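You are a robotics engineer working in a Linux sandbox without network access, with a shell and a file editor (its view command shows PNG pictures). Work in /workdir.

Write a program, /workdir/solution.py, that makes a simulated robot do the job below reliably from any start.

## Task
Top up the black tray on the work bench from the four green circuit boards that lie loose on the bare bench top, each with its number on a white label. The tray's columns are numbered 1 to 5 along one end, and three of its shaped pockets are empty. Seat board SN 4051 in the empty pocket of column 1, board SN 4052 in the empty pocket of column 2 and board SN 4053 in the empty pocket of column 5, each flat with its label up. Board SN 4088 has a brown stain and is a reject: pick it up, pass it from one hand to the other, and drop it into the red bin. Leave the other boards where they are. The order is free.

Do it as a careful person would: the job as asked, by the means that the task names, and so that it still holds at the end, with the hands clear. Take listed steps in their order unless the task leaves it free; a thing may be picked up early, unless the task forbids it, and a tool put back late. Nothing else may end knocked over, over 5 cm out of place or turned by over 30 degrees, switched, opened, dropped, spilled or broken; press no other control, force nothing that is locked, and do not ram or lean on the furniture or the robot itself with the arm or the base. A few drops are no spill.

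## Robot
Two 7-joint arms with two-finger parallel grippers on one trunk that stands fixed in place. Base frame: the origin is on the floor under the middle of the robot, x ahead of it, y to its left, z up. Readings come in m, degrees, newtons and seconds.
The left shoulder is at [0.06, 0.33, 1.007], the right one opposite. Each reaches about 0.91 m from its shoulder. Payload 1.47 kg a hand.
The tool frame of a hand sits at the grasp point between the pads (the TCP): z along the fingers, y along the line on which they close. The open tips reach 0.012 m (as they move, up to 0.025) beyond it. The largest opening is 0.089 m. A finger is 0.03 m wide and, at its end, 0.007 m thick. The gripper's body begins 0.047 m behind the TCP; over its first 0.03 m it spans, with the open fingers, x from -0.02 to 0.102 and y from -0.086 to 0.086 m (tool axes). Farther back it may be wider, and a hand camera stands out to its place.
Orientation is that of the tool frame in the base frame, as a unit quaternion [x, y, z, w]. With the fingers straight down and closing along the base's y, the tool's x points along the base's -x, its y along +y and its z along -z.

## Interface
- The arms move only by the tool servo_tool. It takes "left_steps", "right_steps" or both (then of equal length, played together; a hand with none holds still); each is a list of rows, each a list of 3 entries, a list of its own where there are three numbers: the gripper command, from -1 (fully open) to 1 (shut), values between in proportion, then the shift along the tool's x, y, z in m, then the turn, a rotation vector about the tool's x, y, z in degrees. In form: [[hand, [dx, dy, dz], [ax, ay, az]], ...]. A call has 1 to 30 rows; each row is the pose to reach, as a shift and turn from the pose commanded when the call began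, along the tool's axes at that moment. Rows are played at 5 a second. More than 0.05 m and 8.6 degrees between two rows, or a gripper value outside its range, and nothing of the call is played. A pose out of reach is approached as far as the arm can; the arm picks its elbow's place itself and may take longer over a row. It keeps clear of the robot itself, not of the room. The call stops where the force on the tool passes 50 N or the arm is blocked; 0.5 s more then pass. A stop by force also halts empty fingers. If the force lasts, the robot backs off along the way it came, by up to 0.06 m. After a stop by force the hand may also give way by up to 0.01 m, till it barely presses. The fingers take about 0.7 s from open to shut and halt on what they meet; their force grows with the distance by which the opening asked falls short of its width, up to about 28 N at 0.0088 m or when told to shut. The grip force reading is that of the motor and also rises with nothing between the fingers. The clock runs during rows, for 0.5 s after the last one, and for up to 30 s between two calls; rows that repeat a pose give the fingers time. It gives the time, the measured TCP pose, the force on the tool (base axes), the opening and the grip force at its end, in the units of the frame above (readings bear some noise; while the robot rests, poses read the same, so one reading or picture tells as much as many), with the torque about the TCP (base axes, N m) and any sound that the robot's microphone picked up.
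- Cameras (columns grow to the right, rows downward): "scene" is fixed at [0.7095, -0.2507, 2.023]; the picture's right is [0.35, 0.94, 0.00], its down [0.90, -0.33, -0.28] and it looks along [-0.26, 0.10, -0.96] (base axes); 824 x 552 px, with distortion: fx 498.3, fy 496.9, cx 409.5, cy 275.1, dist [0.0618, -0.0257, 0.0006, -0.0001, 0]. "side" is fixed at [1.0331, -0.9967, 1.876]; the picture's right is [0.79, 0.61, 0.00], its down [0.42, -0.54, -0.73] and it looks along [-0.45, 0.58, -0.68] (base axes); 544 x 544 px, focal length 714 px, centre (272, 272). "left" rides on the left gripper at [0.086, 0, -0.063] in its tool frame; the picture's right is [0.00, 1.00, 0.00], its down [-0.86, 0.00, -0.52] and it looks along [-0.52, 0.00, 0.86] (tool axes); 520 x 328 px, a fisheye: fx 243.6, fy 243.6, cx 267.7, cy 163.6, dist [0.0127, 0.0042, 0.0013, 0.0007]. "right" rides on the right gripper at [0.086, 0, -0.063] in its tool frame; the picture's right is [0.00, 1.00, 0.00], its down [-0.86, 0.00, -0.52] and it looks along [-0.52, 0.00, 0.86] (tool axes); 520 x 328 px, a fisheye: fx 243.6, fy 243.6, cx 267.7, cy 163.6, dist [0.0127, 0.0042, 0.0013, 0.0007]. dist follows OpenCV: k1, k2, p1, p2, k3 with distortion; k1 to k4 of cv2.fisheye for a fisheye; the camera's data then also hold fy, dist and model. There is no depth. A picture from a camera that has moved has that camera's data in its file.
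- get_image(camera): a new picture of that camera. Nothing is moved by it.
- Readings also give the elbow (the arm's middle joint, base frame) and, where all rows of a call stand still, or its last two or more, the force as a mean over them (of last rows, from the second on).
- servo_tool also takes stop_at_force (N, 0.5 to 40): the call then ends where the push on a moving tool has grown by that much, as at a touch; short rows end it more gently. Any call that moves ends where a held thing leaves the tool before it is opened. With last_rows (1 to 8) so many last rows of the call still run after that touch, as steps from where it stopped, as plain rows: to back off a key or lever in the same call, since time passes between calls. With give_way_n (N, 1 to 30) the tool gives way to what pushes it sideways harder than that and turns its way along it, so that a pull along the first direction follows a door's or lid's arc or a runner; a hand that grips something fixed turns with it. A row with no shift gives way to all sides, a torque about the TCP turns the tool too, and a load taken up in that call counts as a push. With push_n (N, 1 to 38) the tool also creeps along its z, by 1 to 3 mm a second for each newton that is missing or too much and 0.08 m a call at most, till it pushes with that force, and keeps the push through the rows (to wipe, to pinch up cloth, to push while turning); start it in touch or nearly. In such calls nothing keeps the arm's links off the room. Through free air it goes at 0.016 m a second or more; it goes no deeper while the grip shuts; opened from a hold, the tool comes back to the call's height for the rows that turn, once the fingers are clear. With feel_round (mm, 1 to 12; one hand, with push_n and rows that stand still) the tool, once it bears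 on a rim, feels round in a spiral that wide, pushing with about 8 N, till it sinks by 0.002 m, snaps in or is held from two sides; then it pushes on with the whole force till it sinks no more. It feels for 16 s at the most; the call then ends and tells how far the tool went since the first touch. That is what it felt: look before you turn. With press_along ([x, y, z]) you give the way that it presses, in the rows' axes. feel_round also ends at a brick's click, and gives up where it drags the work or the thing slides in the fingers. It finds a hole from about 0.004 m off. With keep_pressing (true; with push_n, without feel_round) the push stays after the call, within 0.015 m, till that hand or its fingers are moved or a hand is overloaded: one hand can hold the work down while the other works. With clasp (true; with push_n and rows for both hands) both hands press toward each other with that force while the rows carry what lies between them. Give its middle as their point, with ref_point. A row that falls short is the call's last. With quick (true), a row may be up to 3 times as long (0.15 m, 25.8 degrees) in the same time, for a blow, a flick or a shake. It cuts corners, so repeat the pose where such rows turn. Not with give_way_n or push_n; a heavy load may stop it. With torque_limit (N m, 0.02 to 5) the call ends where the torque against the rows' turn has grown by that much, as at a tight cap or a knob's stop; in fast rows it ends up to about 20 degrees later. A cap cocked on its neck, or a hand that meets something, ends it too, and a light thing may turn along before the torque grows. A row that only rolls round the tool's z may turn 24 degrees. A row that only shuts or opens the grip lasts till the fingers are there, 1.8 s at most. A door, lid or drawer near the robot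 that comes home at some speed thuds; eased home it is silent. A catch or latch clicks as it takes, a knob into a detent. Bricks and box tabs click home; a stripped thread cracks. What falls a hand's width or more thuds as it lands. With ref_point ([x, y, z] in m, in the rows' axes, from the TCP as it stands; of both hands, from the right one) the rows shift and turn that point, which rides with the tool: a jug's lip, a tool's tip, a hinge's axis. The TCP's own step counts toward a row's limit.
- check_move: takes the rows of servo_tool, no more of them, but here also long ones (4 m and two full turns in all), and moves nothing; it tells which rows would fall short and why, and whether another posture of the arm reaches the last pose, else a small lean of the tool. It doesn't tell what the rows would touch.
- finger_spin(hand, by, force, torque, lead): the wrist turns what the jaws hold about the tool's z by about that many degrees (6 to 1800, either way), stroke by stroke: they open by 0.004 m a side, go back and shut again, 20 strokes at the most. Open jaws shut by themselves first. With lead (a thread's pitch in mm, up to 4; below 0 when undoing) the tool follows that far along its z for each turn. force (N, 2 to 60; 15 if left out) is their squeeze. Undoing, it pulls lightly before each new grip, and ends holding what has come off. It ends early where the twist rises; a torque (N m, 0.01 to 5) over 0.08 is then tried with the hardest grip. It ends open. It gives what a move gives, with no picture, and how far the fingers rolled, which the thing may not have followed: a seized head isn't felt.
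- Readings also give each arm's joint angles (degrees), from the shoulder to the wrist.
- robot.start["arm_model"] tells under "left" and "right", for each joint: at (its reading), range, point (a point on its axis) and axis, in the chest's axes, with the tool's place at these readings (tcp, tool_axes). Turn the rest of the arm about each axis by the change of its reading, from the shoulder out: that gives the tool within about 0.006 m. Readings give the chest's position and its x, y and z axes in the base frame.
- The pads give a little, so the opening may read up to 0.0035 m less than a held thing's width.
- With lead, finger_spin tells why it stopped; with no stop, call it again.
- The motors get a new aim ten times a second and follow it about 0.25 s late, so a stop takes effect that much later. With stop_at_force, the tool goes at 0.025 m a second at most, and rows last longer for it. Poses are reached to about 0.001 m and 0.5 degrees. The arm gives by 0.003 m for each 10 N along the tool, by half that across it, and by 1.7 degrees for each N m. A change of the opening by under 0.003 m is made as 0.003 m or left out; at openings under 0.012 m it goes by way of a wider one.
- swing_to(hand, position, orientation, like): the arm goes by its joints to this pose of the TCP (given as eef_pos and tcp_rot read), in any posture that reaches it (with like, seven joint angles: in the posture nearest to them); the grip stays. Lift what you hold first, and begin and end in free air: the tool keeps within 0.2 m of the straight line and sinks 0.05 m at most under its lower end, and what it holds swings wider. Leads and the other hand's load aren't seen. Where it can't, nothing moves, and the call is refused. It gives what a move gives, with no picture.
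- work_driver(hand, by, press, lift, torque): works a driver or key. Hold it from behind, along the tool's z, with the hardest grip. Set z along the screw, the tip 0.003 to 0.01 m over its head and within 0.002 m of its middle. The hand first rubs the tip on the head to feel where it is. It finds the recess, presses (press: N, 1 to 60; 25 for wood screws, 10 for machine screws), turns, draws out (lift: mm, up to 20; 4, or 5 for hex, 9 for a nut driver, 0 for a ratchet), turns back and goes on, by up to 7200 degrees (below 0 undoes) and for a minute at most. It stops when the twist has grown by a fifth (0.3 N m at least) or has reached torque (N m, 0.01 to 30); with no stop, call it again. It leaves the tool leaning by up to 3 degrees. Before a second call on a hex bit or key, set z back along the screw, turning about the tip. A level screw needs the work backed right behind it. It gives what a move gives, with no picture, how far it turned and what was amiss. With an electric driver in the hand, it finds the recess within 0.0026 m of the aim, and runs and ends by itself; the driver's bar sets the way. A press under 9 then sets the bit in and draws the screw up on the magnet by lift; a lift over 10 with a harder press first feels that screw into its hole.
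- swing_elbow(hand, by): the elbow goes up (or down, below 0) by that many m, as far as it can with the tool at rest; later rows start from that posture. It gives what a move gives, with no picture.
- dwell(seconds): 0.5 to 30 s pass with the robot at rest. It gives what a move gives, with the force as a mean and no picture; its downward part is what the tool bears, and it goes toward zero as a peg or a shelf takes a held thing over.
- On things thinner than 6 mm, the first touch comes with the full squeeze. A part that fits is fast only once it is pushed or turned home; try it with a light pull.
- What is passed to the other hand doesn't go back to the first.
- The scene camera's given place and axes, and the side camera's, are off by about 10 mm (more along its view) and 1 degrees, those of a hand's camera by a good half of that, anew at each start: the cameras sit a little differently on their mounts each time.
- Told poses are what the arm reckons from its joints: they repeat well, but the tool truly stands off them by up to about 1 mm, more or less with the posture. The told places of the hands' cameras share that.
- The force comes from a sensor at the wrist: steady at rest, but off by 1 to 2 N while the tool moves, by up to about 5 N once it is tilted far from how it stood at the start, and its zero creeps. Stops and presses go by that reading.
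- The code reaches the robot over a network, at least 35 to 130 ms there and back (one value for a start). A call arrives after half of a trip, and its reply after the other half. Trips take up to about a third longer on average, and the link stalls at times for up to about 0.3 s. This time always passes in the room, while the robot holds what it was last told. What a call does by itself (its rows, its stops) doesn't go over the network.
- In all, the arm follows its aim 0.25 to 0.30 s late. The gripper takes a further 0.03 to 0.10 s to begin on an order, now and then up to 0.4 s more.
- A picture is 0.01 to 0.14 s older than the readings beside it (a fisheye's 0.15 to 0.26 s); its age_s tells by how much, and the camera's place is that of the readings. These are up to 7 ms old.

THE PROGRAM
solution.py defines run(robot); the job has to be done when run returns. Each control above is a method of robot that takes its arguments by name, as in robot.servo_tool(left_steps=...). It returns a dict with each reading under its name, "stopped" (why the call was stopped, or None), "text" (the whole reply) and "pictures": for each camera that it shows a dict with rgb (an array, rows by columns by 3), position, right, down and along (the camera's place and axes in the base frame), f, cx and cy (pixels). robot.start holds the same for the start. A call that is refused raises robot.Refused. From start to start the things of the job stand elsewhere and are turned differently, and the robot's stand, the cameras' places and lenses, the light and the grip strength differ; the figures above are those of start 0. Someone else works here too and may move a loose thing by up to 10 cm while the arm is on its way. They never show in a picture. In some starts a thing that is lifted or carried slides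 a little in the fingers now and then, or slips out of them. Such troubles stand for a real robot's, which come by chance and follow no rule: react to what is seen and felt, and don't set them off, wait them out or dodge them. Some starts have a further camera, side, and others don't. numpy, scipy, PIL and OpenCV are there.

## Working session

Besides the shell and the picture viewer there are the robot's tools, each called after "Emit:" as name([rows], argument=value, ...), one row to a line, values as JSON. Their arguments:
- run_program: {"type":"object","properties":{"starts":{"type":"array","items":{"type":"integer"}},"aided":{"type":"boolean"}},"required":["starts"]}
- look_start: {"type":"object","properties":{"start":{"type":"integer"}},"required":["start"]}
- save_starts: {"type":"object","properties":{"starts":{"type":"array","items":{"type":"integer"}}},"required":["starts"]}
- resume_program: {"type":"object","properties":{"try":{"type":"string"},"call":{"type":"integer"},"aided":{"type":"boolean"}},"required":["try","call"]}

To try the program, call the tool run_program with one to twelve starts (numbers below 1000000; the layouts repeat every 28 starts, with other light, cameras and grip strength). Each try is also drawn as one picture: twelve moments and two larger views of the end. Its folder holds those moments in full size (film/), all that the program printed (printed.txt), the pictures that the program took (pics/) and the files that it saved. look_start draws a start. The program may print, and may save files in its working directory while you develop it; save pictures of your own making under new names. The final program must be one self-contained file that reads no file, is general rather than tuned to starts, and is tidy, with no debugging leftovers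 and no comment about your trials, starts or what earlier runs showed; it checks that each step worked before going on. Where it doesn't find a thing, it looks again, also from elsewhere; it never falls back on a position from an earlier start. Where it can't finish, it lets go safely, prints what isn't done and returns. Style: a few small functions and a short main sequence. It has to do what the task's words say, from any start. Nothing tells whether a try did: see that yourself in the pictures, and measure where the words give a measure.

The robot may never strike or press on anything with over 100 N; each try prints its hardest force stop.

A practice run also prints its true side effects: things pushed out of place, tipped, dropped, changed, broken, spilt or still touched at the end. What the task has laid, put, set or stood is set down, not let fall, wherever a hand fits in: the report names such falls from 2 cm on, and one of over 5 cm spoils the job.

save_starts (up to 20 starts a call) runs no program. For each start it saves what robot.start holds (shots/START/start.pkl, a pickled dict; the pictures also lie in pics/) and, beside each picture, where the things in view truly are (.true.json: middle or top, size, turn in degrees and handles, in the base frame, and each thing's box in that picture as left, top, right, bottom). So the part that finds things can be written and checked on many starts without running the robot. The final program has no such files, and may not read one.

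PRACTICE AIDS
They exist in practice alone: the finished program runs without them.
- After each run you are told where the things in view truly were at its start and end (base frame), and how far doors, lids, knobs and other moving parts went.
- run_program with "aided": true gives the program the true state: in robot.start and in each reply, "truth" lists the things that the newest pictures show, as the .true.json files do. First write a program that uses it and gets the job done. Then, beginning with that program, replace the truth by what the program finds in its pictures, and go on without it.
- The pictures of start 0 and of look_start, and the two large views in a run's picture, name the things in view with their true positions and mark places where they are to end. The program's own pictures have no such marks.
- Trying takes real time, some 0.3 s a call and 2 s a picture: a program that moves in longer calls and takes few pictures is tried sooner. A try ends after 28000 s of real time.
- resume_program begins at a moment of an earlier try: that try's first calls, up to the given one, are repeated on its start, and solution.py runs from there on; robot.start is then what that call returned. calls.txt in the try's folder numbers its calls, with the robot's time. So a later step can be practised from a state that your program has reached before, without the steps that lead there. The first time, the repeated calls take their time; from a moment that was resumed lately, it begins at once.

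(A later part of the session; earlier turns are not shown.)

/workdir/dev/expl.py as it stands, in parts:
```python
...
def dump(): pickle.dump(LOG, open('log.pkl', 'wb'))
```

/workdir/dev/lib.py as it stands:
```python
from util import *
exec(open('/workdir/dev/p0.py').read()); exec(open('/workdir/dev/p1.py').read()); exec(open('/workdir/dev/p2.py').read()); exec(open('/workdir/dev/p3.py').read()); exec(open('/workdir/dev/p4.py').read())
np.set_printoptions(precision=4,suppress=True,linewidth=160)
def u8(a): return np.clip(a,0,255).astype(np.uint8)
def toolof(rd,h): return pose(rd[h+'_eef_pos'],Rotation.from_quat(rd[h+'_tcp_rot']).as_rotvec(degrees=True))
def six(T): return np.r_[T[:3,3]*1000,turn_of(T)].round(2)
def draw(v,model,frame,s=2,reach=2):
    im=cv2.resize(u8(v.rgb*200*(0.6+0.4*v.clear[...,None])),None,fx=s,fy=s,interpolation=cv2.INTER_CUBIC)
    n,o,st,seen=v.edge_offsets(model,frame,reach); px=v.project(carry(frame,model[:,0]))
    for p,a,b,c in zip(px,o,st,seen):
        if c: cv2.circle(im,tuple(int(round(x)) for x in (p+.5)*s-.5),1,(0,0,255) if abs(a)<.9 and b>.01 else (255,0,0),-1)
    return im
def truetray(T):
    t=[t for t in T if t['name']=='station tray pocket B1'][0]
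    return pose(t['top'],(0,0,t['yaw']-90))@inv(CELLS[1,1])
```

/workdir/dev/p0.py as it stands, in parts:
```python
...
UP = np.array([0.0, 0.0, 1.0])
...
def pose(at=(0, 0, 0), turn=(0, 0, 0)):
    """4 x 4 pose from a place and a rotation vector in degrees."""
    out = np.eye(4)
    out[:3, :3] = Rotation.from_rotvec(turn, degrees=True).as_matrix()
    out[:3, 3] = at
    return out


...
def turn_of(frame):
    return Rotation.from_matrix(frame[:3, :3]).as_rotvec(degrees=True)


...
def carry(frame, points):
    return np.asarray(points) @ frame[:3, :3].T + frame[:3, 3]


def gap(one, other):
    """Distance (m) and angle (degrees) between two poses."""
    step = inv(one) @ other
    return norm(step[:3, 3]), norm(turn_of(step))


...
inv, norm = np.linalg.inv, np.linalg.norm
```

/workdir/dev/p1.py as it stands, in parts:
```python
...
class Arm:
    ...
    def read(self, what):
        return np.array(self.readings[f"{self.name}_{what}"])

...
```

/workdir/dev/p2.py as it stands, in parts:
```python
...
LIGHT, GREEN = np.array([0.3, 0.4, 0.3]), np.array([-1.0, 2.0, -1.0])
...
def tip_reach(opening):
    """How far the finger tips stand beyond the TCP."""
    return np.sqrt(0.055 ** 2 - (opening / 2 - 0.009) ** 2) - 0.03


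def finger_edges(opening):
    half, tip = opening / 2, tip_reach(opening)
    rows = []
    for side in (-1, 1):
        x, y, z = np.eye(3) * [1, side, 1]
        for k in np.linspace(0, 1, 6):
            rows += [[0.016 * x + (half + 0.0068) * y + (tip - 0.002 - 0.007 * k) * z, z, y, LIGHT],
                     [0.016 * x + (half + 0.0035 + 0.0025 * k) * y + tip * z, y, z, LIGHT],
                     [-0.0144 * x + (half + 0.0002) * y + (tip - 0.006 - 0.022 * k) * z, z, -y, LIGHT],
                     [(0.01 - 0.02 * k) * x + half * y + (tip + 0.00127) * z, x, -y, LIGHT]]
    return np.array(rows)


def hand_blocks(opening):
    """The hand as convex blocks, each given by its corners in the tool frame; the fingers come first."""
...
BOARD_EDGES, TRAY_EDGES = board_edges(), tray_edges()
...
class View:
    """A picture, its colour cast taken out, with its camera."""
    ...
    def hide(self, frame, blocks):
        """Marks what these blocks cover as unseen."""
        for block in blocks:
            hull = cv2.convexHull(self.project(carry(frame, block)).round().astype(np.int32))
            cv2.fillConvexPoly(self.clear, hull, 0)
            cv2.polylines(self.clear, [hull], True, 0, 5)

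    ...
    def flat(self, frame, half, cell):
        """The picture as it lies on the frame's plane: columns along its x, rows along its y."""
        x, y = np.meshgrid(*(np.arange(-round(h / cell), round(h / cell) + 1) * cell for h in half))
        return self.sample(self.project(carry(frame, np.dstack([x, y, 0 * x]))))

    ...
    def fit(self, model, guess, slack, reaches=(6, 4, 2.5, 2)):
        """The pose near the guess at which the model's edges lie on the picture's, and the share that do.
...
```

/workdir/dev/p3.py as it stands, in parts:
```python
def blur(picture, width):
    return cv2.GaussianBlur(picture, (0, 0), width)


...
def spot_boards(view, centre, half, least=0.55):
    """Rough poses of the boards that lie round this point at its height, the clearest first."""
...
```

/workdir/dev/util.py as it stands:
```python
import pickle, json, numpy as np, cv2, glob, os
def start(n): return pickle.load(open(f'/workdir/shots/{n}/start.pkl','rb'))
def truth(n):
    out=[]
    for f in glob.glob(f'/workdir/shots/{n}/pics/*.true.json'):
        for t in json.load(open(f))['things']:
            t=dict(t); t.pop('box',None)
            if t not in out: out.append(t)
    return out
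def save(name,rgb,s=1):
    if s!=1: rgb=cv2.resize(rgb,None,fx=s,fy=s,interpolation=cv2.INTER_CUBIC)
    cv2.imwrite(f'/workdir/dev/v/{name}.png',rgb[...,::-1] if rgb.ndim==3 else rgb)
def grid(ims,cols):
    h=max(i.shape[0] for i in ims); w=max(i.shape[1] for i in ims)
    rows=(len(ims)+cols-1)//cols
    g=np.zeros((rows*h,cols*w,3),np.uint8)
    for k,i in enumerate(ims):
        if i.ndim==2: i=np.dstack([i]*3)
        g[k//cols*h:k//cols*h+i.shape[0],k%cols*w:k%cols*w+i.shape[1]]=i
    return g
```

```bash
cd /workdir/dev; cat >> lib.py <<'E'
RUNS=['006_start0','007_start3','007_start11','007_start13','007_start16','007_start17','007_start20']
def log(run): return pickle.load(open(f'/workdir/runs/{run}/log.pkl','rb'))
def trueboards(T): return [pose((*t['centre'][:2],t['foot_top_z'][0]),(0,0,t['yaw']-90)) for t in T if t['name']=='circuit board' and 'centre' in t]
def fmount(L,h):
    R=[]
    for tag,cam,pic,rd,tr in L:
        if cam!=h: continue
        v=View(pic); T=toolof(rd,cam)
        F,sh=v.fit(finger_edges(rd[cam+'_opening']),T,[6,6,6,.3,.3,.6],(20,12,6,3,2))
        R.append((sh,inv(v.camera)@T@inv(F)@v.camera))
    return max(R,key=lambda r:r[0])[1]
E
cat > t_b.py <<'E'
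from lib import *
E=[]
for run in RUNS:
  L=log(run); M0=pickle.load(open(f'/workdir/runs/{run}/mount.pkl','rb'))
  for h in('left','right'):
    M=fmount(L,h)
    for tag,cam,pic,rd,tr in L:
        if cam!=h or tag!='label' or 'board' not in rd: continue
        T=toolof(rd,h); out=[]
        B=min(trueboards(tr),key=lambda b:norm(b[:2,3]-rd['board'][:2,3]))
        for m in (M,M0[h]):
            v=View(pic,m); v.hide(T,hand_blocks(rd[h+'_opening'])[:4])
            F,sh=v.fit(BOARD_EDGES,B,[5,5,5,1,1,4],(10,6,4,2.5,2))
            e=T[:3,:3].T@(F[:3,3]-B[:3,3])*1e3
            out+=[*e,*turn_of(inv(B)@F),sh]
        E.append(out); print(run,h,np.round(out,1))
print(np.median(E,0).round(2)); print(np.std(E,0).round(2))
E
python t_b.py
```

```text
006_start0 left [-0.6  0.5  2.6  0.1 -0.4  0.2  0.8 -0.5  0.3 -0.8  0.2 -0.5  0.1  0.8]
006_start0 left [-0.8  0.4  2.7  0.1 -0.3  0.2  0.7 -0.6  0.2 -0.7  0.2 -0.4  0.1  0.7]
006_start0 left [-1.2  0.7  2.4 -0.1 -0.1 -0.   0.8 -1.1  0.4 -1.1 -0.  -0.2 -0.1  0.8]
006_start0 left [-1.4  0.7  2.7 -0.  -0.3 -0.1  0.8 -1.3  0.5 -0.8  0.1 -0.3 -0.2  0.8]
006_start0 left [-0.4  0.7  2.6 -0.1 -0.2  0.7  0.7 -0.3  0.4 -0.9  0.  -0.2  0.6  0.7]
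006_start0 left [-0.5  0.1  2.5 -0.  -0.   0.4  0.7 -0.3 -0.1 -1.   0.  -0.1  0.3  0.7]
006_start0 right [-0.2  1.9  2.2 -0.1 -0.6 -0.2  0.7  0.7  1.8 -0.8  0.  -0.6  0.1  0.7]
006_start0 right [-1.   1.9  2.4 -0.1 -0.4 -0.1  0.7 -0.   1.8 -0.5  0.  -0.4  0.1  0.7]
007_start3 left [ 0.3  0.   2.7  0.1 -0.2  0.4  0.7  0.1 -0.2 -0.4  0.2 -0.3  0.1  0.8]
007_start3 left [ 0.3 -0.1  2.7  0.1 -0.2  0.4  0.8  0.  -0.2 -0.4  0.2 -0.3  0.1  0.8]
007_start3 left [-0.  -0.3  2.7  0.2 -0.3 -0.1  0.7 -0.2 -0.6 -0.5  0.2 -0.2 -0.4  0.7]
007_start3 left [ 0.5 -0.2  2.6  0.1 -0.2 -0.1  0.8  0.2 -0.5 -0.5  0.  -0.2 -0.4  0.8]
007_start3 left [ 0.3 -0.4  2.7  0.4 -0.2  0.1  0.8  0.1 -0.7 -0.5  0.3 -0.1 -0.2  0.7]
007_start3 left [ 0.3 -0.5  2.7  0.3 -0.1  0.1  0.8  0.1 -0.7 -0.4  0.1 -0.1 -0.2  0.8]
007_start3 right [ 0.6  0.1  1.8  0.5 -0.1  0.6  0.7  1.  -0.3 -1.   0.4 -0.1  0.8  0.7]
007_start3 right [ 0.8  0.1  1.9  0.6 -0.2  0.6  0.7  1.  -0.2 -0.8  0.4 -0.2  0.8  0.8]
007_start11 left [ 0.5  0.7  2.   0.2 -0.1 -0.7  0.7  0.8  0.6 -1.2  0.2 -0.3 -0.3  0.7]
007_start11 left [ 0.5  0.8  2.2  0.3 -0.3 -0.8  0.8  0.8  0.9 -1.   0.3 -0.4 -0.4  0.8]
007_start11 left [ 0.5  0.9  2.3  0.3 -0.3 -0.1  0.7  0.8  0.8 -0.9  0.3 -0.5  0.3  0.7]
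007_start11 left [ 0.4  0.3  2.2  0.5 -0.3 -0.1  0.8  0.7  0.3 -1.   0.5 -0.5  0.3  0.8]
007_start11 left [ 0.2  1.1  2.5  0.1 -0.2 -0.8  0.7  0.6  1.1 -0.7  0.1 -0.1 -0.5  0.7]
007_start11 left [ 0.5  1.   2.   0.1 -0.3 -0.9  0.8  0.9  1.2 -1.3  0.  -0.3 -0.5  0.8]
007_start11 right [-1.  -0.1  2.5  0.2 -0.2  0.4  0.8 -0.2 -1.  -0.9  0.2 -0.2  0.   0.8]
007_start11 right [-1.4  0.1  3.   0.1 -0.2  0.3  0.9 -0.5 -1.  -0.2  0.1 -0.2 -0.   0.9]
007_start13 left [ 0.2 -0.8  4.4  0.2 -0.7  0.7  0.7  0.7 -1.5  1.2  0.  -0.4  0.2  0.7]
007_start13 left [-0.1 -0.4  4.3  0.1 -0.5  0.7  0.8  0.6 -1.2  1.2  0.1 -0.3  0.2  0.8]
007_start13 left [-1.  -0.   4.   0.1 -0.  -0.   0.7 -0.6 -0.9  0.9 -0.  -0.2 -0.5  0.7]
007_start13 left [-1.4  0.   4.3  0.  -0.1  0.   0.8 -0.7 -0.9  1.2 -0.  -0.2 -0.5  0.8]
007_start13 left [ 0.3  0.1  3.3  0.   0.   0.5  0.7  0.7 -0.7  0.2 -0.2 -0.1 -0.   0.8]
007_start13 left [-0.  -0.1  4.   0.3 -0.   0.5  0.8  0.7 -1.1  1.   0.1 -0.1  0.   0.8]
007_start13 right [-0.1  0.8  2.9  0.1 -0.1  0.5  0.8  1.1  1.2 -1.2  0.1 -0.1  0.4  0.8]
007_start13 right [ 0.3  0.1  2.   0.  -0.1  0.4  0.8  1.5  0.5 -2.   0.  -0.1  0.4  0.8]
007_start16 left [ 0.1 -0.4  2.8  0.5 -0.1 -0.2  0.7  1.3  0.7 -0.5  0.6 -0.3  0.2  0.7]
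007_start16 left [ 0.2 -0.7  2.9  0.4  0.  -0.2  0.8  1.6  0.7 -0.4  0.4 -0.1  0.1  0.8]
007_start16 left [ 0.3  0.   2.6  0.2 -0.1 -0.1  0.7  1.6  1.2 -0.8  0.1 -0.1  0.2  0.7]
007_start16 left [-0.  -0.7  2.9  0.1 -0.1 -0.2  0.7  1.4  0.8 -0.4 -0.  -0.2  0.1  0.7]
007_start16 left [ 0.  -0.7  2.8  0.2 -0.4 -0.3  0.7  1.3  0.3 -0.3 -0.1 -0.3 -0.1  0.7]
007_start16 left [ 0.1 -1.   3.2  0.  -0.3 -0.4  0.8  1.5  0.4  0.1 -0.1 -0.2 -0.1  0.8]
007_start16 right [ 1.2 -0.6  1.7 -0.2 -0.   0.2  0.7  0.9  0.  -2.  -0.1 -0.1  1.3  0.8]
007_start16 right [ 1.4 -0.2  2.6 -0.1 -0.2  0.2  0.8  0.8  0.3 -1.  -0.  -0.2  1.2  0.8]
007_start17 left [ 0.2 -0.4  2.  -0.3 -0.5 -0.7  0.8  2.5 -0.3 -2.8 -0.2 -0.4 -1.2  0.8]
007_start17 left [ 1.  -0.8  2.  -0.2 -0.4 -0.7  0.8  3.1 -0.6 -2.8 -0.1 -0.3 -1.2  0.8]
007_start17 left [ 0.9 -0.3  2.  -0.  -0.2 -0.8  0.7  3.2 -0.1 -2.8  0.2 -0.3 -1.2  0.7]
007_start17 left [ 1.  -0.3  2.3  0.  -0.2 -0.8  0.8  3.1  0.  -2.4  0.2 -0.3 -1.2  0.7]
007_start17 left [ 1.2  0.1  0.9 -0.4 -0.3 -0.1  0.7  3.5  0.3 -3.9 -0.2 -0.3 -0.5  0.7]
007_start17 left [ 0.6  0.   2.7  0.1 -0.3  0.1  0.8  2.7  0.4 -2.1  0.2 -0.3 -0.3  0.7]
007_start17 right [-0.3 -0.3  2.3  0.1 -0.   0.   0.8  1.1 -0.2 -0.8  0.1 -0.   0.3  0.8]
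007_start17 right [-0.7 -0.4  2.1  0.3 -0.1  0.   0.8  0.8 -0.3 -1.   0.2 -0.1  0.3  0.8]
007_start20 left [ 0.8 -0.5  1.8  0.5 -0.3 -0.2  0.7  1.  -0.9 -0.7  0.4 -0.4 -0.1  0.7]
007_start20 left [ 1.  -0.6  1.9  0.3 -0.1 -0.3  0.8  1.  -0.9 -0.6  0.2 -0.2 -0.2  0.8]
007_start20 left [ 1.1  2.2  1.2  0.3 -0.2 -0.3  0.8  1.1  2.  -1.3  0.3 -0.3 -0.3  0.8]
007_start20 left [ 1.1  1.8  1.4  0.2 -0.2 -0.3  0.8  1.   1.7 -1.   0.2 -0.2 -0.2  0.8]
007_start20 left [-0.4 -1.2  1.8  0.2  0.2  0.2  0.7 -0.2 -1.7 -0.7  0.2  0.1  0.3  0.7]
007_start20 left [-0.2 -1.2  2.   0.1 -0.1  0.1  0.7 -0.2 -1.5 -0.4  0.1 -0.1  0.2  0.7]
007_start20 left [ 0.1  0.4  1.8  0.1 -0.1 -0.1  0.8  0.   0.3 -0.6  0.  -0.2 -0.   0.8]
007_start20 left [ 0.6  0.2  2.   0.  -0.  -0.1  0.8  0.4  0.2 -0.4  0.  -0.1 -0.1  0.8]
[ 0.23  0.02  2.5   0.12 -0.17 -0.05  0.76  0.75  0.11 -0.76  0.1  -0.21  0.02  0.76]
[0.7  0.75 0.71 0.21 0.16 0.42 0.03 1.05 0.86 0.96 0.17 0.13 0.49 0.03]
```

```bash
cd /workdir/dev; sed -i 's|    half, tip = opening / 2, tip_reach(opening)\n    rows = \[\]|XX|' p2.py; python - <<'E'
s=open('/workdir/dev/p2.py').read()
s=s.replace("""    half, tip = opening / 2, tip_reach(opening)
    rows = []""","""    half, tip = opening / 2, tip_reach(opening) - 0.0027
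    rows = []""")
open('/workdir/dev/p2.py','w').write(s)
E
cat > t_l.py <<'E'
from lib import *
ims=[];S=[]
for run in RUNS:
  L=log(run)
  for h in('left','right'):
    M=fmount(L,h)
    for tag,cam,pic,rd,tr in L:
        if cam!=h or tag!='label' or 'board' not in rd: continue
        T=toolof(rd,h)
        B=min(trueboards(tr),key=lambda b:norm(b[:2,3]-rd['board'][:2,3]))
        v=View(pic,M); v.hide(T,hand_blocks(rd[h+'_opening'])[:4])
        F,sh=v.fit(BOARD_EDGES,B,[5,5,5,1,1,4],(10,6,4,2.5,2))
        c,seen=v.flat(F@pose((0.0363,0.008,0.0017),(0,0,90))@pose(turn=(180,0,0))@pose(turn=(180,0,0)),(0.015,0.006),0.0001)
        S.append((run,v,F,norm(v.camera[:3,3]-carry(F,(.036,.008,0)))))
        im=u8(c/np.percentile(c,95)*230)[::-1].copy()
        cv2.putText(im,f'{len(ims)}',(0,12),0,.45,(255,0,0),1)
        ims.append(im)
save('a',grid(ims,6)); pickle.dump([(r,v.lens,v.camera,v.clear,F,d) for r,v,F,d in S],open('labels.pkl','wb'))
E
python t_l.py
```

```text
(no output)
```

View /workdir/dev/v/a.png

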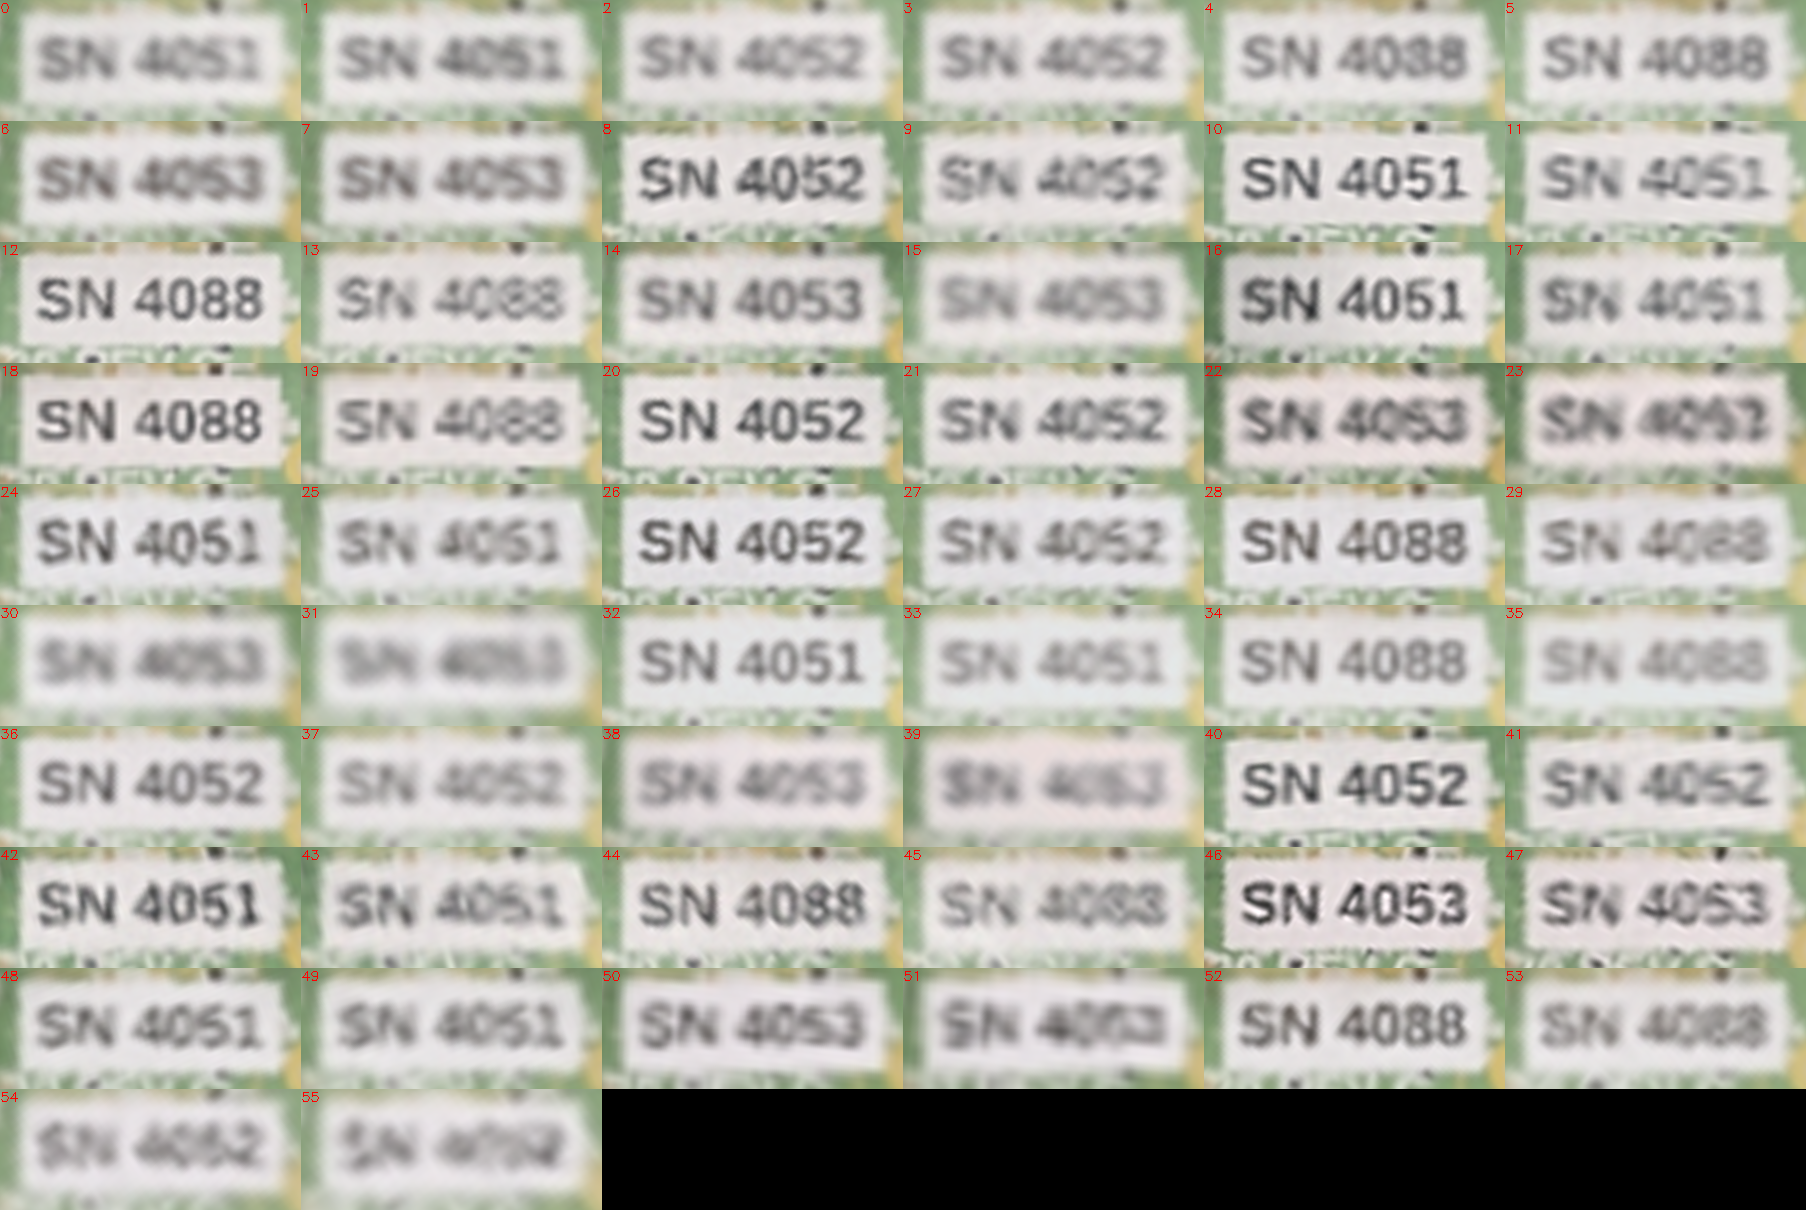

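```bash
cd /workdir/dev; cat > t_l2.py <<'E'
from lib import *
from scipy.optimize import least_squares
D=pickle.load(open('labels.pkl','rb'))
lab='51 52 88 53 52 51 88 53 51 88 52 53 51 52 88 53 51 88 52 53 52 51 88 53 51 53 88 52'.split(); lab=[l for l in lab for _ in (0,1)]
def view(d):
    v=View(d[1]); v.camera=d[2]; v.clear=d[3]; return v
LABEL=pose((0.0363,0.008,0.0017),(0,0,90))
P=[]
for d in D:
    c,_=view(d).flat(d[4]@LABEL,(0.013,0.004),0.0001); g=c@LIGHT; P.append(g/np.percentile(g,85))
P=np.array(P)
sharp=[np.std(p[15:-15,10:-10]) for p in P]
M={}
for k in ('51','52','53','88'):
    idx=sorted([i for i in range(len(P)) if lab[i]==k],key=lambda i:-sharp[i])[:5]
    M[k]=P[idx].mean(0)
pickle.dump((M,lab),open('means.pkl','wb'))
ims=[]
for k in M:
    im=cv2.resize(u8(M[k][::-1,130:]*230),None,fx=6,fy=6,interpolation=cv2.INTER_CUBIC); im=np.dstack([im]*3)
    for x in range(0,131,10): cv2.line(im,(x*6+3,0),(x*6+3,500),(255,0,0),1); cv2.putText(im,str(x),(x*6+5,12),0,.4,(0,0,255))
    for y in range(0,81,10): cv2.line(im,(0,y*6+3),(800,y*6+3),(255,0,0),1); cv2.putText(im,str(40-y),(0,y*6+15),0,.4,(0,0,255))
    ims.append(im)
save('a',grid(ims,2))
for i,d in enumerate(D):
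    c,_=view(d).flat(d[4]@pose((0.0123,0.0031,0.0026)),(0.004,0.004),0.0005); m=c.mean((0,1)); print(lab[i],round(float((m[0]-m[2])/m.mean()),2),end='; ')
E
python t_l2.py
```

```text
51 -0.02; 51 -0.03; 52 -0.02; 52 -0.02; 88 0.59; 88 0.56; 53 0.01; 53 0.02; 52 -0.04; 52 -0.04; 51 -0.04; 51 -0.04; 88 0.53; 88 0.51; 53 -0.02; 53 -0.02; 51 -0.04; 51 -0.04; 88 0.58; 88 0.6; 52 -0.04; 52 -0.04; 53 -0.01; 53 -0.02; 51 0.0; 51 0.01; 52 0.01; 52 0.01; 88 0.68; 88 0.63; 53 -0.0; 53 -0.0; 51 -0.01; 51 -0.02; 88 0.58; 88 0.57; 52 -0.01; 52 -0.01; 53 -0.04; 53 -0.03; 52 -0.03; 52 -0.03; 51 -0.03; 51 -0.04; 88 0.58; 88 0.55; 53 -0.02; 53 -0.02; 51 -0.01; 51 -0.0; 53 -0.01; 53 -0.0; 88 0.7; 88 0.65; 52 0.01; 52 0.01; 
```

View /workdir/dev/v/a.png

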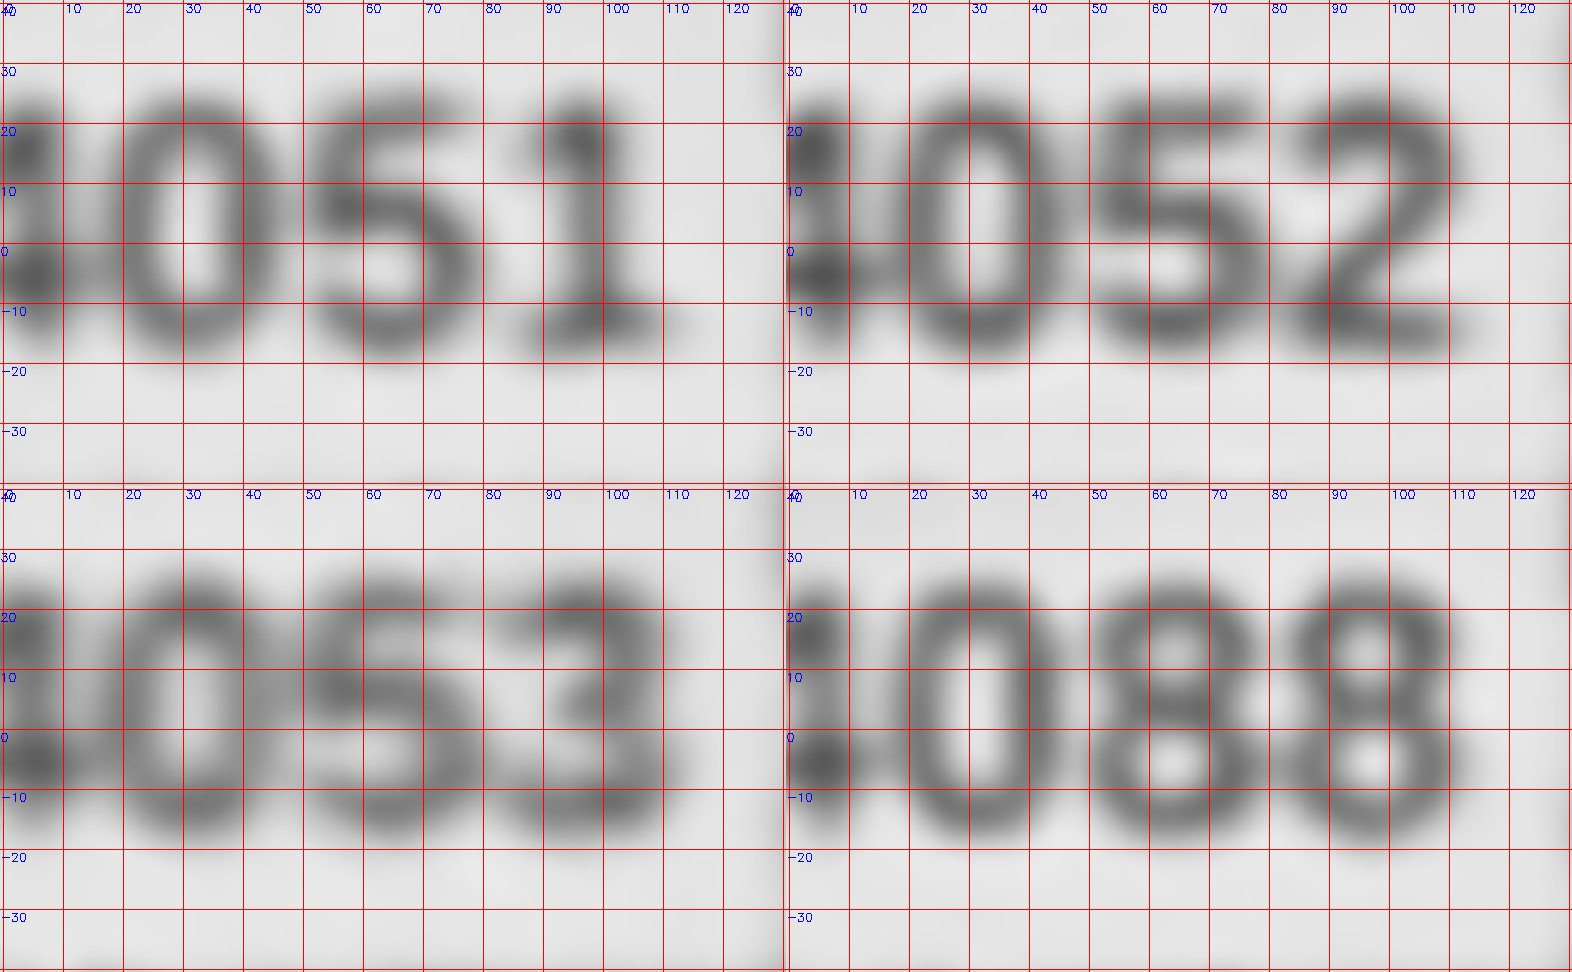

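```bash
cd /workdir/dev; cat > t_l3.py <<'E'
from lib import *
D=pickle.load(open('labels.pkl','rb')); M,lab=pickle.load(open('means.pkl','rb'))
def view(d):
    v=View(d[1]); v.camera=d[2]; v.clear=d[3]; return v
STROKES = {"0": [0, 18, 7, 14, 10, 5, 10, -5, 7, -14, 0, -18, -7, -14, -10, -5, -10, 5, -7, 14, 0, 18],
           "1": [-9, 11, 1, 18, 1, -17, -10, -17, 13, -17],
           "2": [-10, 11, -6, 17, 1, 18, 7, 16, 10, 9, 7, 2, -6, -9, -10, -17, 13, -17],
           "3": [-10, 11, -6, 17, 1, 18, 7, 16, 9, 9, 5, 2, -3, 1, 6, 0, 11, -8, 8, -15, 0, -18, -7, -16, -11, -10],
           "5": [11, 18, -7, 18, -9, 0, -3, 4, 5, 4, 10, -2, 11, -8, 7, -15, 0, -18, -7, -16, -11, -11],
           "8": [0, 1, 7, 4, 9, 10, 6, 16, 0, 18, -6, 16, -9, 10, -7, 4, 7, -1, 10, -8, 7, -15, 0, -18, -7, -15, -10, -8, -7, -1, 0, 1]}
def read(v,B):
    light=np.float32(v.flat(B@pose((0.036,0.0144,0.0017),90*UP),(0.0052,0.0031),0.0001)[0]@LIGHT)
    mis={}
    for number in('4051','4052','4053','4088'):
        ink=np.zeros((63,105),np.float32)
        for digit,x in zip(number[1:],(19,52,85)):
            cv2.polylines(ink,[np.reshape(STROKES[digit],(-1,2))+(x,31)],False,1,4)
        mis[number]=1-max(cv2.matchTemplate(-light,blur(ink,w)[5:-5,12:-4],cv2.TM_CCOEFF_NORMED).max() for w in(2.5,3.5,4.5,6))**2
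    return mis
for i,d in enumerate(D):
    m=read(view(d),d[4]); o=sorted(m,key=m.get)
    print(i,lab[i],o[0],'OK ' if o[0][2:]==lab[i] else 'BAD',o[1],round(d[5],3),round(float(m[o[0]]),3),round(float(m[o[1]]/m[o[0]]),2))
E
python t_l3.py
```

```text
0 51 4051 OK  4052 0.127 0.127 1.86
1 51 4051 OK  4053 0.127 0.096 2.27
2 52 4052 OK  4053 0.133 0.122 2.04
3 52 4052 OK  4053 0.133 0.11 2.24
4 88 4088 OK  4053 0.12 0.149 2.07
5 88 4088 OK  4053 0.121 0.118 2.72
6 53 4053 OK  4052 0.13 0.111 1.42
7 53 4053 OK  4052 0.13 0.116 1.55
8 52 4052 OK  4053 0.121 0.186 1.74
9 52 4052 OK  4053 0.148 0.245 1.57
10 51 4051 OK  4052 0.11 0.111 2.85
11 51 4051 OK  4053 0.14 0.194 1.73
12 88 4088 OK  4053 0.109 0.13 2.2
13 88 4088 OK  4053 0.139 0.269 1.42
14 53 4053 OK  4052 0.106 0.079 2.88
15 53 4053 OK  4052 0.134 0.095 1.69
16 51 4051 OK  4052 0.114 0.098 3.61
17 51 4051 OK  4052 0.141 0.131 1.98
18 88 4088 OK  4053 0.107 0.158 1.84
19 88 4088 OK  4053 0.137 0.282 1.31
20 52 4052 OK  4053 0.11 0.102 2.67
21 52 4052 OK  4053 0.138 0.155 2.07
22 53 4053 OK  4052 0.153 0.197 1.19
23 53 4053 OK  4052 0.184 0.18 1.3
24 51 4051 OK  4053 0.119 0.135 1.87
25 51 4051 OK  4052 0.146 0.164 1.74
26 52 4052 OK  4053 0.108 0.1 2.79
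27 52 4052 OK  4053 0.138 0.188 1.71
28 88 4088 OK  4053 0.111 0.164 1.88
29 88 4088 OK  4053 0.139 0.227 1.56
30 53 4053 OK  4052 0.163 0.138 1.35
31 53 4053 OK  4052 0.193 0.246 1.17
32 51 4051 OK  4052 0.109 0.052 5.31
33 51 4051 OK  4052 0.139 0.093 2.24
34 88 4088 OK  4053 0.11 0.147 1.97
35 88 4088 OK  4053 0.139 0.173 1.58
36 52 4052 OK  4053 0.112 0.064 3.32
37 52 4052 OK  4053 0.143 0.08 2.51
38 53 4053 OK  4052 0.155 0.11 1.21
39 53 4052 BAD 4053 0.184 0.255 1.02
40 52 4052 OK  4053 0.111 0.123 2.33
41 52 4052 OK  4053 0.14 0.245 1.57
42 51 4051 OK  4053 0.117 0.137 2.36
43 51 4051 OK  4053 0.145 0.179 1.74
44 88 4088 OK  4053 0.115 0.152 2.34
45 88 4088 OK  4053 0.144 0.296 1.08
46 53 4053 OK  4052 0.116 0.142 1.78
47 53 4053 OK  4052 0.145 0.208 1.47
48 51 4051 OK  4052 0.132 0.119 2.0
49 51 4051 OK  4052 0.161 0.136 1.83
50 53 4053 OK  4052 0.154 0.161 1.27
51 53 4053 OK  4052 0.184 0.259 1.15
52 88 4088 OK  4053 0.119 0.184 1.83
53 88 4088 OK  4053 0.147 0.18 1.75
54 52 4052 OK  4053 0.188 0.13 2.09
55 52 4088 BAD 4052 0.216 0.376 1.24
```

```bash
cd /workdir/dev; cat > t_f.py <<'E'
from lib import *
import time
D=pickle.load(open('labels.pkl','rb'))
def view(d):
    v=View(d[1]); v.camera=d[2]; v.clear=d[3]; return v
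rng=np.random.default_rng(0)
for i,d in enumerate(D):
    v=view(d); B=d[4]; t=time.time()
    rough=pose((*rng.normal(0,.005,2),rng.normal(0,.002)))@B@pose(turn=rng.normal(0,4)*UP)
    G=spot_boards(v,rough[:3,3],(0.02,0.02),0.3); t=time.time()-t
    out=[]
    for g in G[:1]+[rough,B@pose(turn=180*UP),B@pose((.012,.01,0))]:
        F,sh=v.fit(BOARD_EDGES,g,[5,5,3,2,2,5],(14,10,6,4,2.5,2))
        out.append(f"{gap(g,B)[0]*1e3:4.0f}/{gap(g,B)[1]:3.0f} -> {gap(F,B)[0]*1e3:4.1f}/{gap(F,B)[1]:4.1f} {sh:.2f}")
    print(i,len(G),' | '.join(out),round(t,2))
E
python t_f.py
```

```text
0 1    3/  7 ->  0.1/ 0.1 0.76 |    2/  0 ->  0.1/ 0.3 0.75 |    0/180 ->  4.9/179.8 0.25 |   16/  0 -> 15.8/ 4.4 0.20 0.02
1 1    3/  7 ->  0.0/ 0.0 0.74 |    4/  4 ->  0.0/ 0.1 0.74 |    0/180 ->  1.8/179.9 0.23 |   16/  0 -> 14.0/ 2.5 0.19 0.02
2 1    1/  1 ->  0.0/ 0.2 0.77 |    7/  0 ->  0.0/ 0.3 0.77 |    0/180 ->  1.5/179.8 0.26 |   16/  0 ->  8.4/ 3.3 0.25 0.01
3 1    3/  1 ->  0.2/ 0.5 0.76 |   12/  3 -> 16.0/ 0.6 0.27 |    0/180 ->  1.4/179.6 0.27 |   16/  0 -> 17.2/ 1.9 0.12 0.01
4 1    2/  3 ->  0.1/ 0.3 0.72 |    3/  4 ->  0.1/ 0.3 0.72 |    0/180 ->  1.0/180.0 0.25 |   16/  0 -> 11.8/ 0.6 0.21 0.01
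5 1    2/  2 ->  0.1/ 0.2 0.70 |    7/  1 ->  0.1/ 0.2 0.70 |    0/180 ->  1.0/180.0 0.24 |   16/  0 -> 15.9/ 2.7 0.10 0.02
6 1    2/  3 ->  0.3/ 0.5 0.74 |    5/  4 ->  0.3/ 0.7 0.73 |    0/180 ->  4.9/179.9 0.25 |   16/  0 -> 14.0/ 1.3 0.29 0.01
7 1    2/  3 ->  0.2/ 0.4 0.70 |    3/  1 ->  0.3/ 0.5 0.70 |    0/180 ->  0.4/179.9 0.25 |   16/  0 -> 14.0/ 0.7 0.30 0.02
8 1    1/  3 ->  0.0/ 0.1 0.74 |    3/  1 ->  0.0/ 0.1 0.74 |    0/180 ->  0.4/180.0 0.29 |   16/  0 -> 18.4/ 0.6 0.15 0.01
9 1    2/  3 ->  0.0/ 0.2 0.79 |    4/  6 ->  0.1/ 0.2 0.79 |    0/180 ->  1.3/179.9 0.24 |   16/  0 ->  9.4/ 4.6 0.20 0.02
10 1    4/  4 ->  0.0/ 0.2 0.72 |   10/  3 -> 14.0/ 0.9 0.22 |    0/180 ->  1.3/179.8 0.26 |   16/  0 -> 17.1/ 0.8 0.12 0.01
11 1    4/  2 ->  0.0/ 0.3 0.77 |    4/  8 ->  0.0/ 0.4 0.77 |    0/180 ->  1.5/179.8 0.26 |   16/  0 ->  0.7/ 1.0 0.68 0.02
12 1    1/  1 ->  0.1/ 0.6 0.74 |   11/  5 ->  0.2/ 0.7 0.74 |    0/180 ->  1.2/180.0 0.25 |   16/  0 -> 19.4/ 0.5 0.18 0.01
13 1    3/  1 ->  0.1/ 0.3 0.76 |    4/  2 ->  0.1/ 0.4 0.77 |    0/180 ->  1.4/179.2 0.30 |   16/  0 -> 15.5/ 0.4 0.22 0.01
14 1    4/  1 ->  0.0/ 0.2 0.70 |    5/  3 ->  0.1/ 0.4 0.71 |    0/180 ->  1.0/179.9 0.25 |   16/  0 -> 17.4/ 1.5 0.14 0.01
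15 1    4/  1 ->  0.6/ 0.8 0.74 |    7/  2 ->  0.6/ 1.0 0.74 |    0/180 ->  1.8/179.6 0.23 |   16/  0 -> 14.9/ 0.3 0.25 0.02
16 1    4/  1 ->  0.1/ 0.2 0.69 |    4/  5 ->  0.2/ 0.3 0.66 |    0/180 ->  0.2/179.9 0.23 |   16/  0 -> 18.1/ 3.6 0.14 0.02
17 1    1/  1 ->  0.1/ 0.3 0.77 |   11/  3 -> 13.0/ 1.4 0.24 |    0/180 ->  5.4/179.7 0.28 |   16/  0 -> 18.9/ 0.4 0.14 0.02
18 1    5/  1 ->  0.2/ 0.4 0.72 |    7/  5 ->  0.2/ 0.4 0.74 |    0/180 ->  0.6/179.8 0.22 |   16/  0 -> 17.7/ 0.9 0.12 0.01
19 1    1/  1 ->  0.2/ 0.7 0.76 |    6/  8 ->  0.2/ 0.8 0.76 |    0/180 ->  0.4/179.0 0.23 |   16/  0 -> 14.1/ 1.1 0.30 0.02
20 1    1/  1 ->  0.2/ 0.4 0.74 |    3/  4 ->  0.2/ 0.5 0.76 |    0/180 ->  0.5/179.9 0.25 |   16/  0 -> 16.9/ 1.1 0.13 0.01
21 1    1/  1 ->  0.1/ 0.4 0.79 |    7/  5 ->  0.1/ 0.5 0.80 |    0/180 ->  1.5/179.7 0.27 |   16/  0 -> 17.6/ 2.0 0.16 0.01
22 1    1/  0 ->  0.1/ 0.5 0.83 |    9/  6 ->  0.1/ 0.7 0.82 |    0/180 ->  1.8/179.4 0.26 |   16/  0 -> 14.4/ 0.4 0.28 0.01
23 1    1/  0 ->  0.0/ 0.6 0.85 |    4/  4 ->  0.1/ 0.9 0.85 |    0/180 ->  6.5/180.0 0.26 |   16/  0 -> 14.4/ 0.3 0.28 0.02
24 1    3/  1 ->  0.2/ 0.4 0.74 |    4/  6 ->  0.2/ 0.5 0.75 |    0/180 ->  1.7/179.9 0.25 |   16/  0 -> 20.0/ 9.4 0.10 0.01
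25 1    1/  1 ->  0.3/ 0.5 0.77 |    6/  4 ->  0.3/ 0.6 0.77 |    0/180 ->  1.9/179.9 0.26 |   16/  0 -> 10.6/ 4.7 0.24 0.02
26 1    2/  2 ->  0.1/ 0.3 0.73 |    8/  2 ->  0.1/ 0.3 0.73 |    0/180 ->  0.7/179.8 0.24 |   16/  0 -> 15.6/ 5.0 0.13 0.02
27 1    2/  2 ->  0.2/ 0.3 0.77 |   11/  0 -> 15.4/ 1.1 0.27 |    0/180 ->  1.4/179.5 0.27 |   16/  0 ->  7.7/ 1.7 0.31 0.01
28 1    2/  3 ->  0.0/ 0.1 0.73 |    2/  3 ->  0.0/ 0.0 0.73 |    0/180 ->  1.1/179.9 0.28 |   16/  0 -> 22.1/ 8.4 0.17 0.02
29 1    2/  3 ->  0.0/ 0.3 0.78 |    8/  5 ->  0.0/ 0.4 0.78 |    0/180 ->  1.6/179.8 0.29 |   16/  0 -> 16.5/ 4.4 0.10 0.02
30 1    2/  5 ->  0.1/ 0.3 0.77 |    6/  6 ->  0.1/ 0.4 0.77 |    0/180 ->  6.3/179.9 0.25 |   16/  0 -> 14.1/ 0.3 0.29 0.02
31 1    3/  1 ->  0.4/ 0.6 0.78 |    5/  1 ->  0.4/ 0.7 0.77 |    0/180 ->  6.2/179.5 0.26 |   16/  0 ->  0.1/ 0.4 0.77 0.01
32 1    2/  1 ->  0.1/ 0.7 0.71 |    6/  1 ->  0.2/ 1.0 0.70 |    0/180 ->  2.5/176.9 0.16 |   16/  0 -> 19.4/ 0.1 0.21 0.02
33 1    1/  0 ->  0.2/ 0.8 0.77 |    7/  4 ->  0.3/ 1.0 0.77 |    0/180 ->  4.0/179.8 0.24 |   16/  0 -> 19.6/ 1.4 0.14 0.01
34 1    5/  2 ->  0.1/ 0.3 0.67 |   10/  5 ->  0.1/ 0.4 0.67 |    0/180 ->  2.0/175.5 0.17 |   16/  0 -> 19.1/ 0.1 0.15 0.01
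35 1    2/  2 ->  0.0/ 0.3 0.76 |    3/  2 ->  0.0/ 0.3 0.76 |    0/180 ->  1.8/180.0 0.25 |   16/  0 -> 18.6/ 8.1 0.13 0.01
36 1    4/  2 ->  0.3/ 0.6 0.74 |    4/  0 ->  0.3/ 0.7 0.74 |    0/180 ->  1.3/179.5 0.25 |   16/  0 -> 17.1/ 0.7 0.15 0.01
37 1    1/  2 ->  0.1/ 0.4 0.76 |    7/  0 ->  0.2/ 0.5 0.77 |    0/180 ->  1.6/179.7 0.24 |   16/  0 ->  1.1/ 1.7 0.52 0.01
38 1    1/  3 ->  0.1/ 0.6 0.76 |    5/  6 ->  0.2/ 1.0 0.78 |    0/180 ->  1.0/179.7 0.28 |   16/  0 -> 17.5/ 0.5 0.14 0.01
39 1    3/  3 ->  0.3/ 0.6 0.77 |    3/ 10 ->  0.3/ 0.8 0.77 |    0/180 ->  6.5/179.6 0.32 |   16/  0 -> 14.8/ 0.1 0.26 0.01
40 1    2/  1 ->  0.1/ 0.4 0.77 |    3/  1 ->  0.1/ 0.6 0.76 |    0/180 ->  2.8/176.4 0.15 |   16/  0 -> 16.6/ 2.2 0.13 0.01
41 1    0/  6 ->  0.0/ 0.5 0.76 |    9/  6 ->  0.1/ 0.7 0.76 |    0/180 ->  2.0/179.8 0.22 |   16/  0 -> 16.4/ 3.7 0.13 0.01
42 1    3/  5 ->  0.0/ 0.0 0.75 |   10/  0 ->  0.0/ 0.0 0.75 |    0/180 ->  0.4/179.9 0.30 |   16/  0 -> 17.7/ 7.0 0.09 0.01
43 1    2/  1 ->  0.0/ 0.1 0.76 |    5/  1 ->  0.0/ 0.1 0.76 |    0/180 ->  2.3/179.6 0.27 |   16/  0 -> 11.0/ 4.6 0.21 0.01
44 1    4/  1 ->  0.1/ 0.2 0.73 |   10/  1 ->  9.1/ 5.8 0.25 |    0/180 ->  2.0/179.8 0.25 |   16/  0 -> 18.1/ 8.3 0.13 0.01
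45 1    2/  1 ->  0.1/ 0.2 0.77 |    5/  1 ->  0.1/ 0.3 0.77 |    0/180 ->  5.0/179.9 0.29 |   16/  0 -> 13.6/ 3.1 0.18 0.01
46 1    1/  3 ->  0.2/ 0.5 0.74 |    4/  6 ->  0.2/ 0.5 0.73 |    0/180 ->  0.8/179.9 0.25 |   16/  0 -> 17.4/ 1.6 0.15 0.01
47 1    4/  3 ->  0.2/ 0.5 0.82 |    5/  5 ->  0.3/ 0.6 0.83 |    0/180 ->  0.4/179.9 0.25 |   16/  0 -> 17.6/ 0.9 0.16 0.01
48 1    1/  2 ->  0.1/ 0.4 0.74 |    5/  7 ->  0.2/ 0.6 0.74 |    0/180 ->  4.9/179.9 0.21 |   16/  0 -> 20.0/ 2.1 0.18 0.01
49 1    1/  2 ->  0.1/ 0.5 0.76 |    7/  2 ->  0.1/ 0.8 0.76 |    0/180 ->  5.6/180.0 0.23 |   16/  0 -> 13.9/ 0.9 0.29 0.01
50 1    3/  1 ->  0.4/ 0.7 0.83 |    6/  3 ->  0.4/ 0.8 0.83 |    0/180 ->  6.6/179.9 0.27 |   16/  0 -> 15.9/ 2.1 0.16 0.01
51 1    1/  1 ->  0.1/ 0.4 0.83 |    5/  5 ->  0.2/ 0.6 0.83 |    0/180 ->  8.6/179.9 0.29 |   16/  0 ->  0.7/ 0.6 0.76 0.01
52 1    1/  1 ->  0.1/ 0.2 0.70 |    7/  9 ->  0.1/ 0.3 0.70 |    0/180 ->  4.2/180.0 0.27 |   16/  0 -> 17.9/ 0.3 0.12 0.02
53 1    1/  1 ->  0.1/ 0.3 0.76 |    5/  2 ->  0.1/ 0.4 0.75 |    0/180 ->  5.2/180.0 0.30 |   16/  0 -> 14.2/ 0.4 0.31 0.02
54 1    2/  0 ->  0.3/ 0.4 0.79 |    3/ 12 ->  0.4/ 0.5 0.79 |    0/180 ->  5.3/179.5 0.32 |   16/  0 ->  0.3/ 0.4 0.79 0.02
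55 1    2/  0 ->  0.3/ 0.3 0.80 |   10/  3 ->  0.4/ 0.4 0.81 |    0/180 ->  5.3/179.7 0.32 |   16/  0 ->  0.2/ 0.3 0.82 0.01
```

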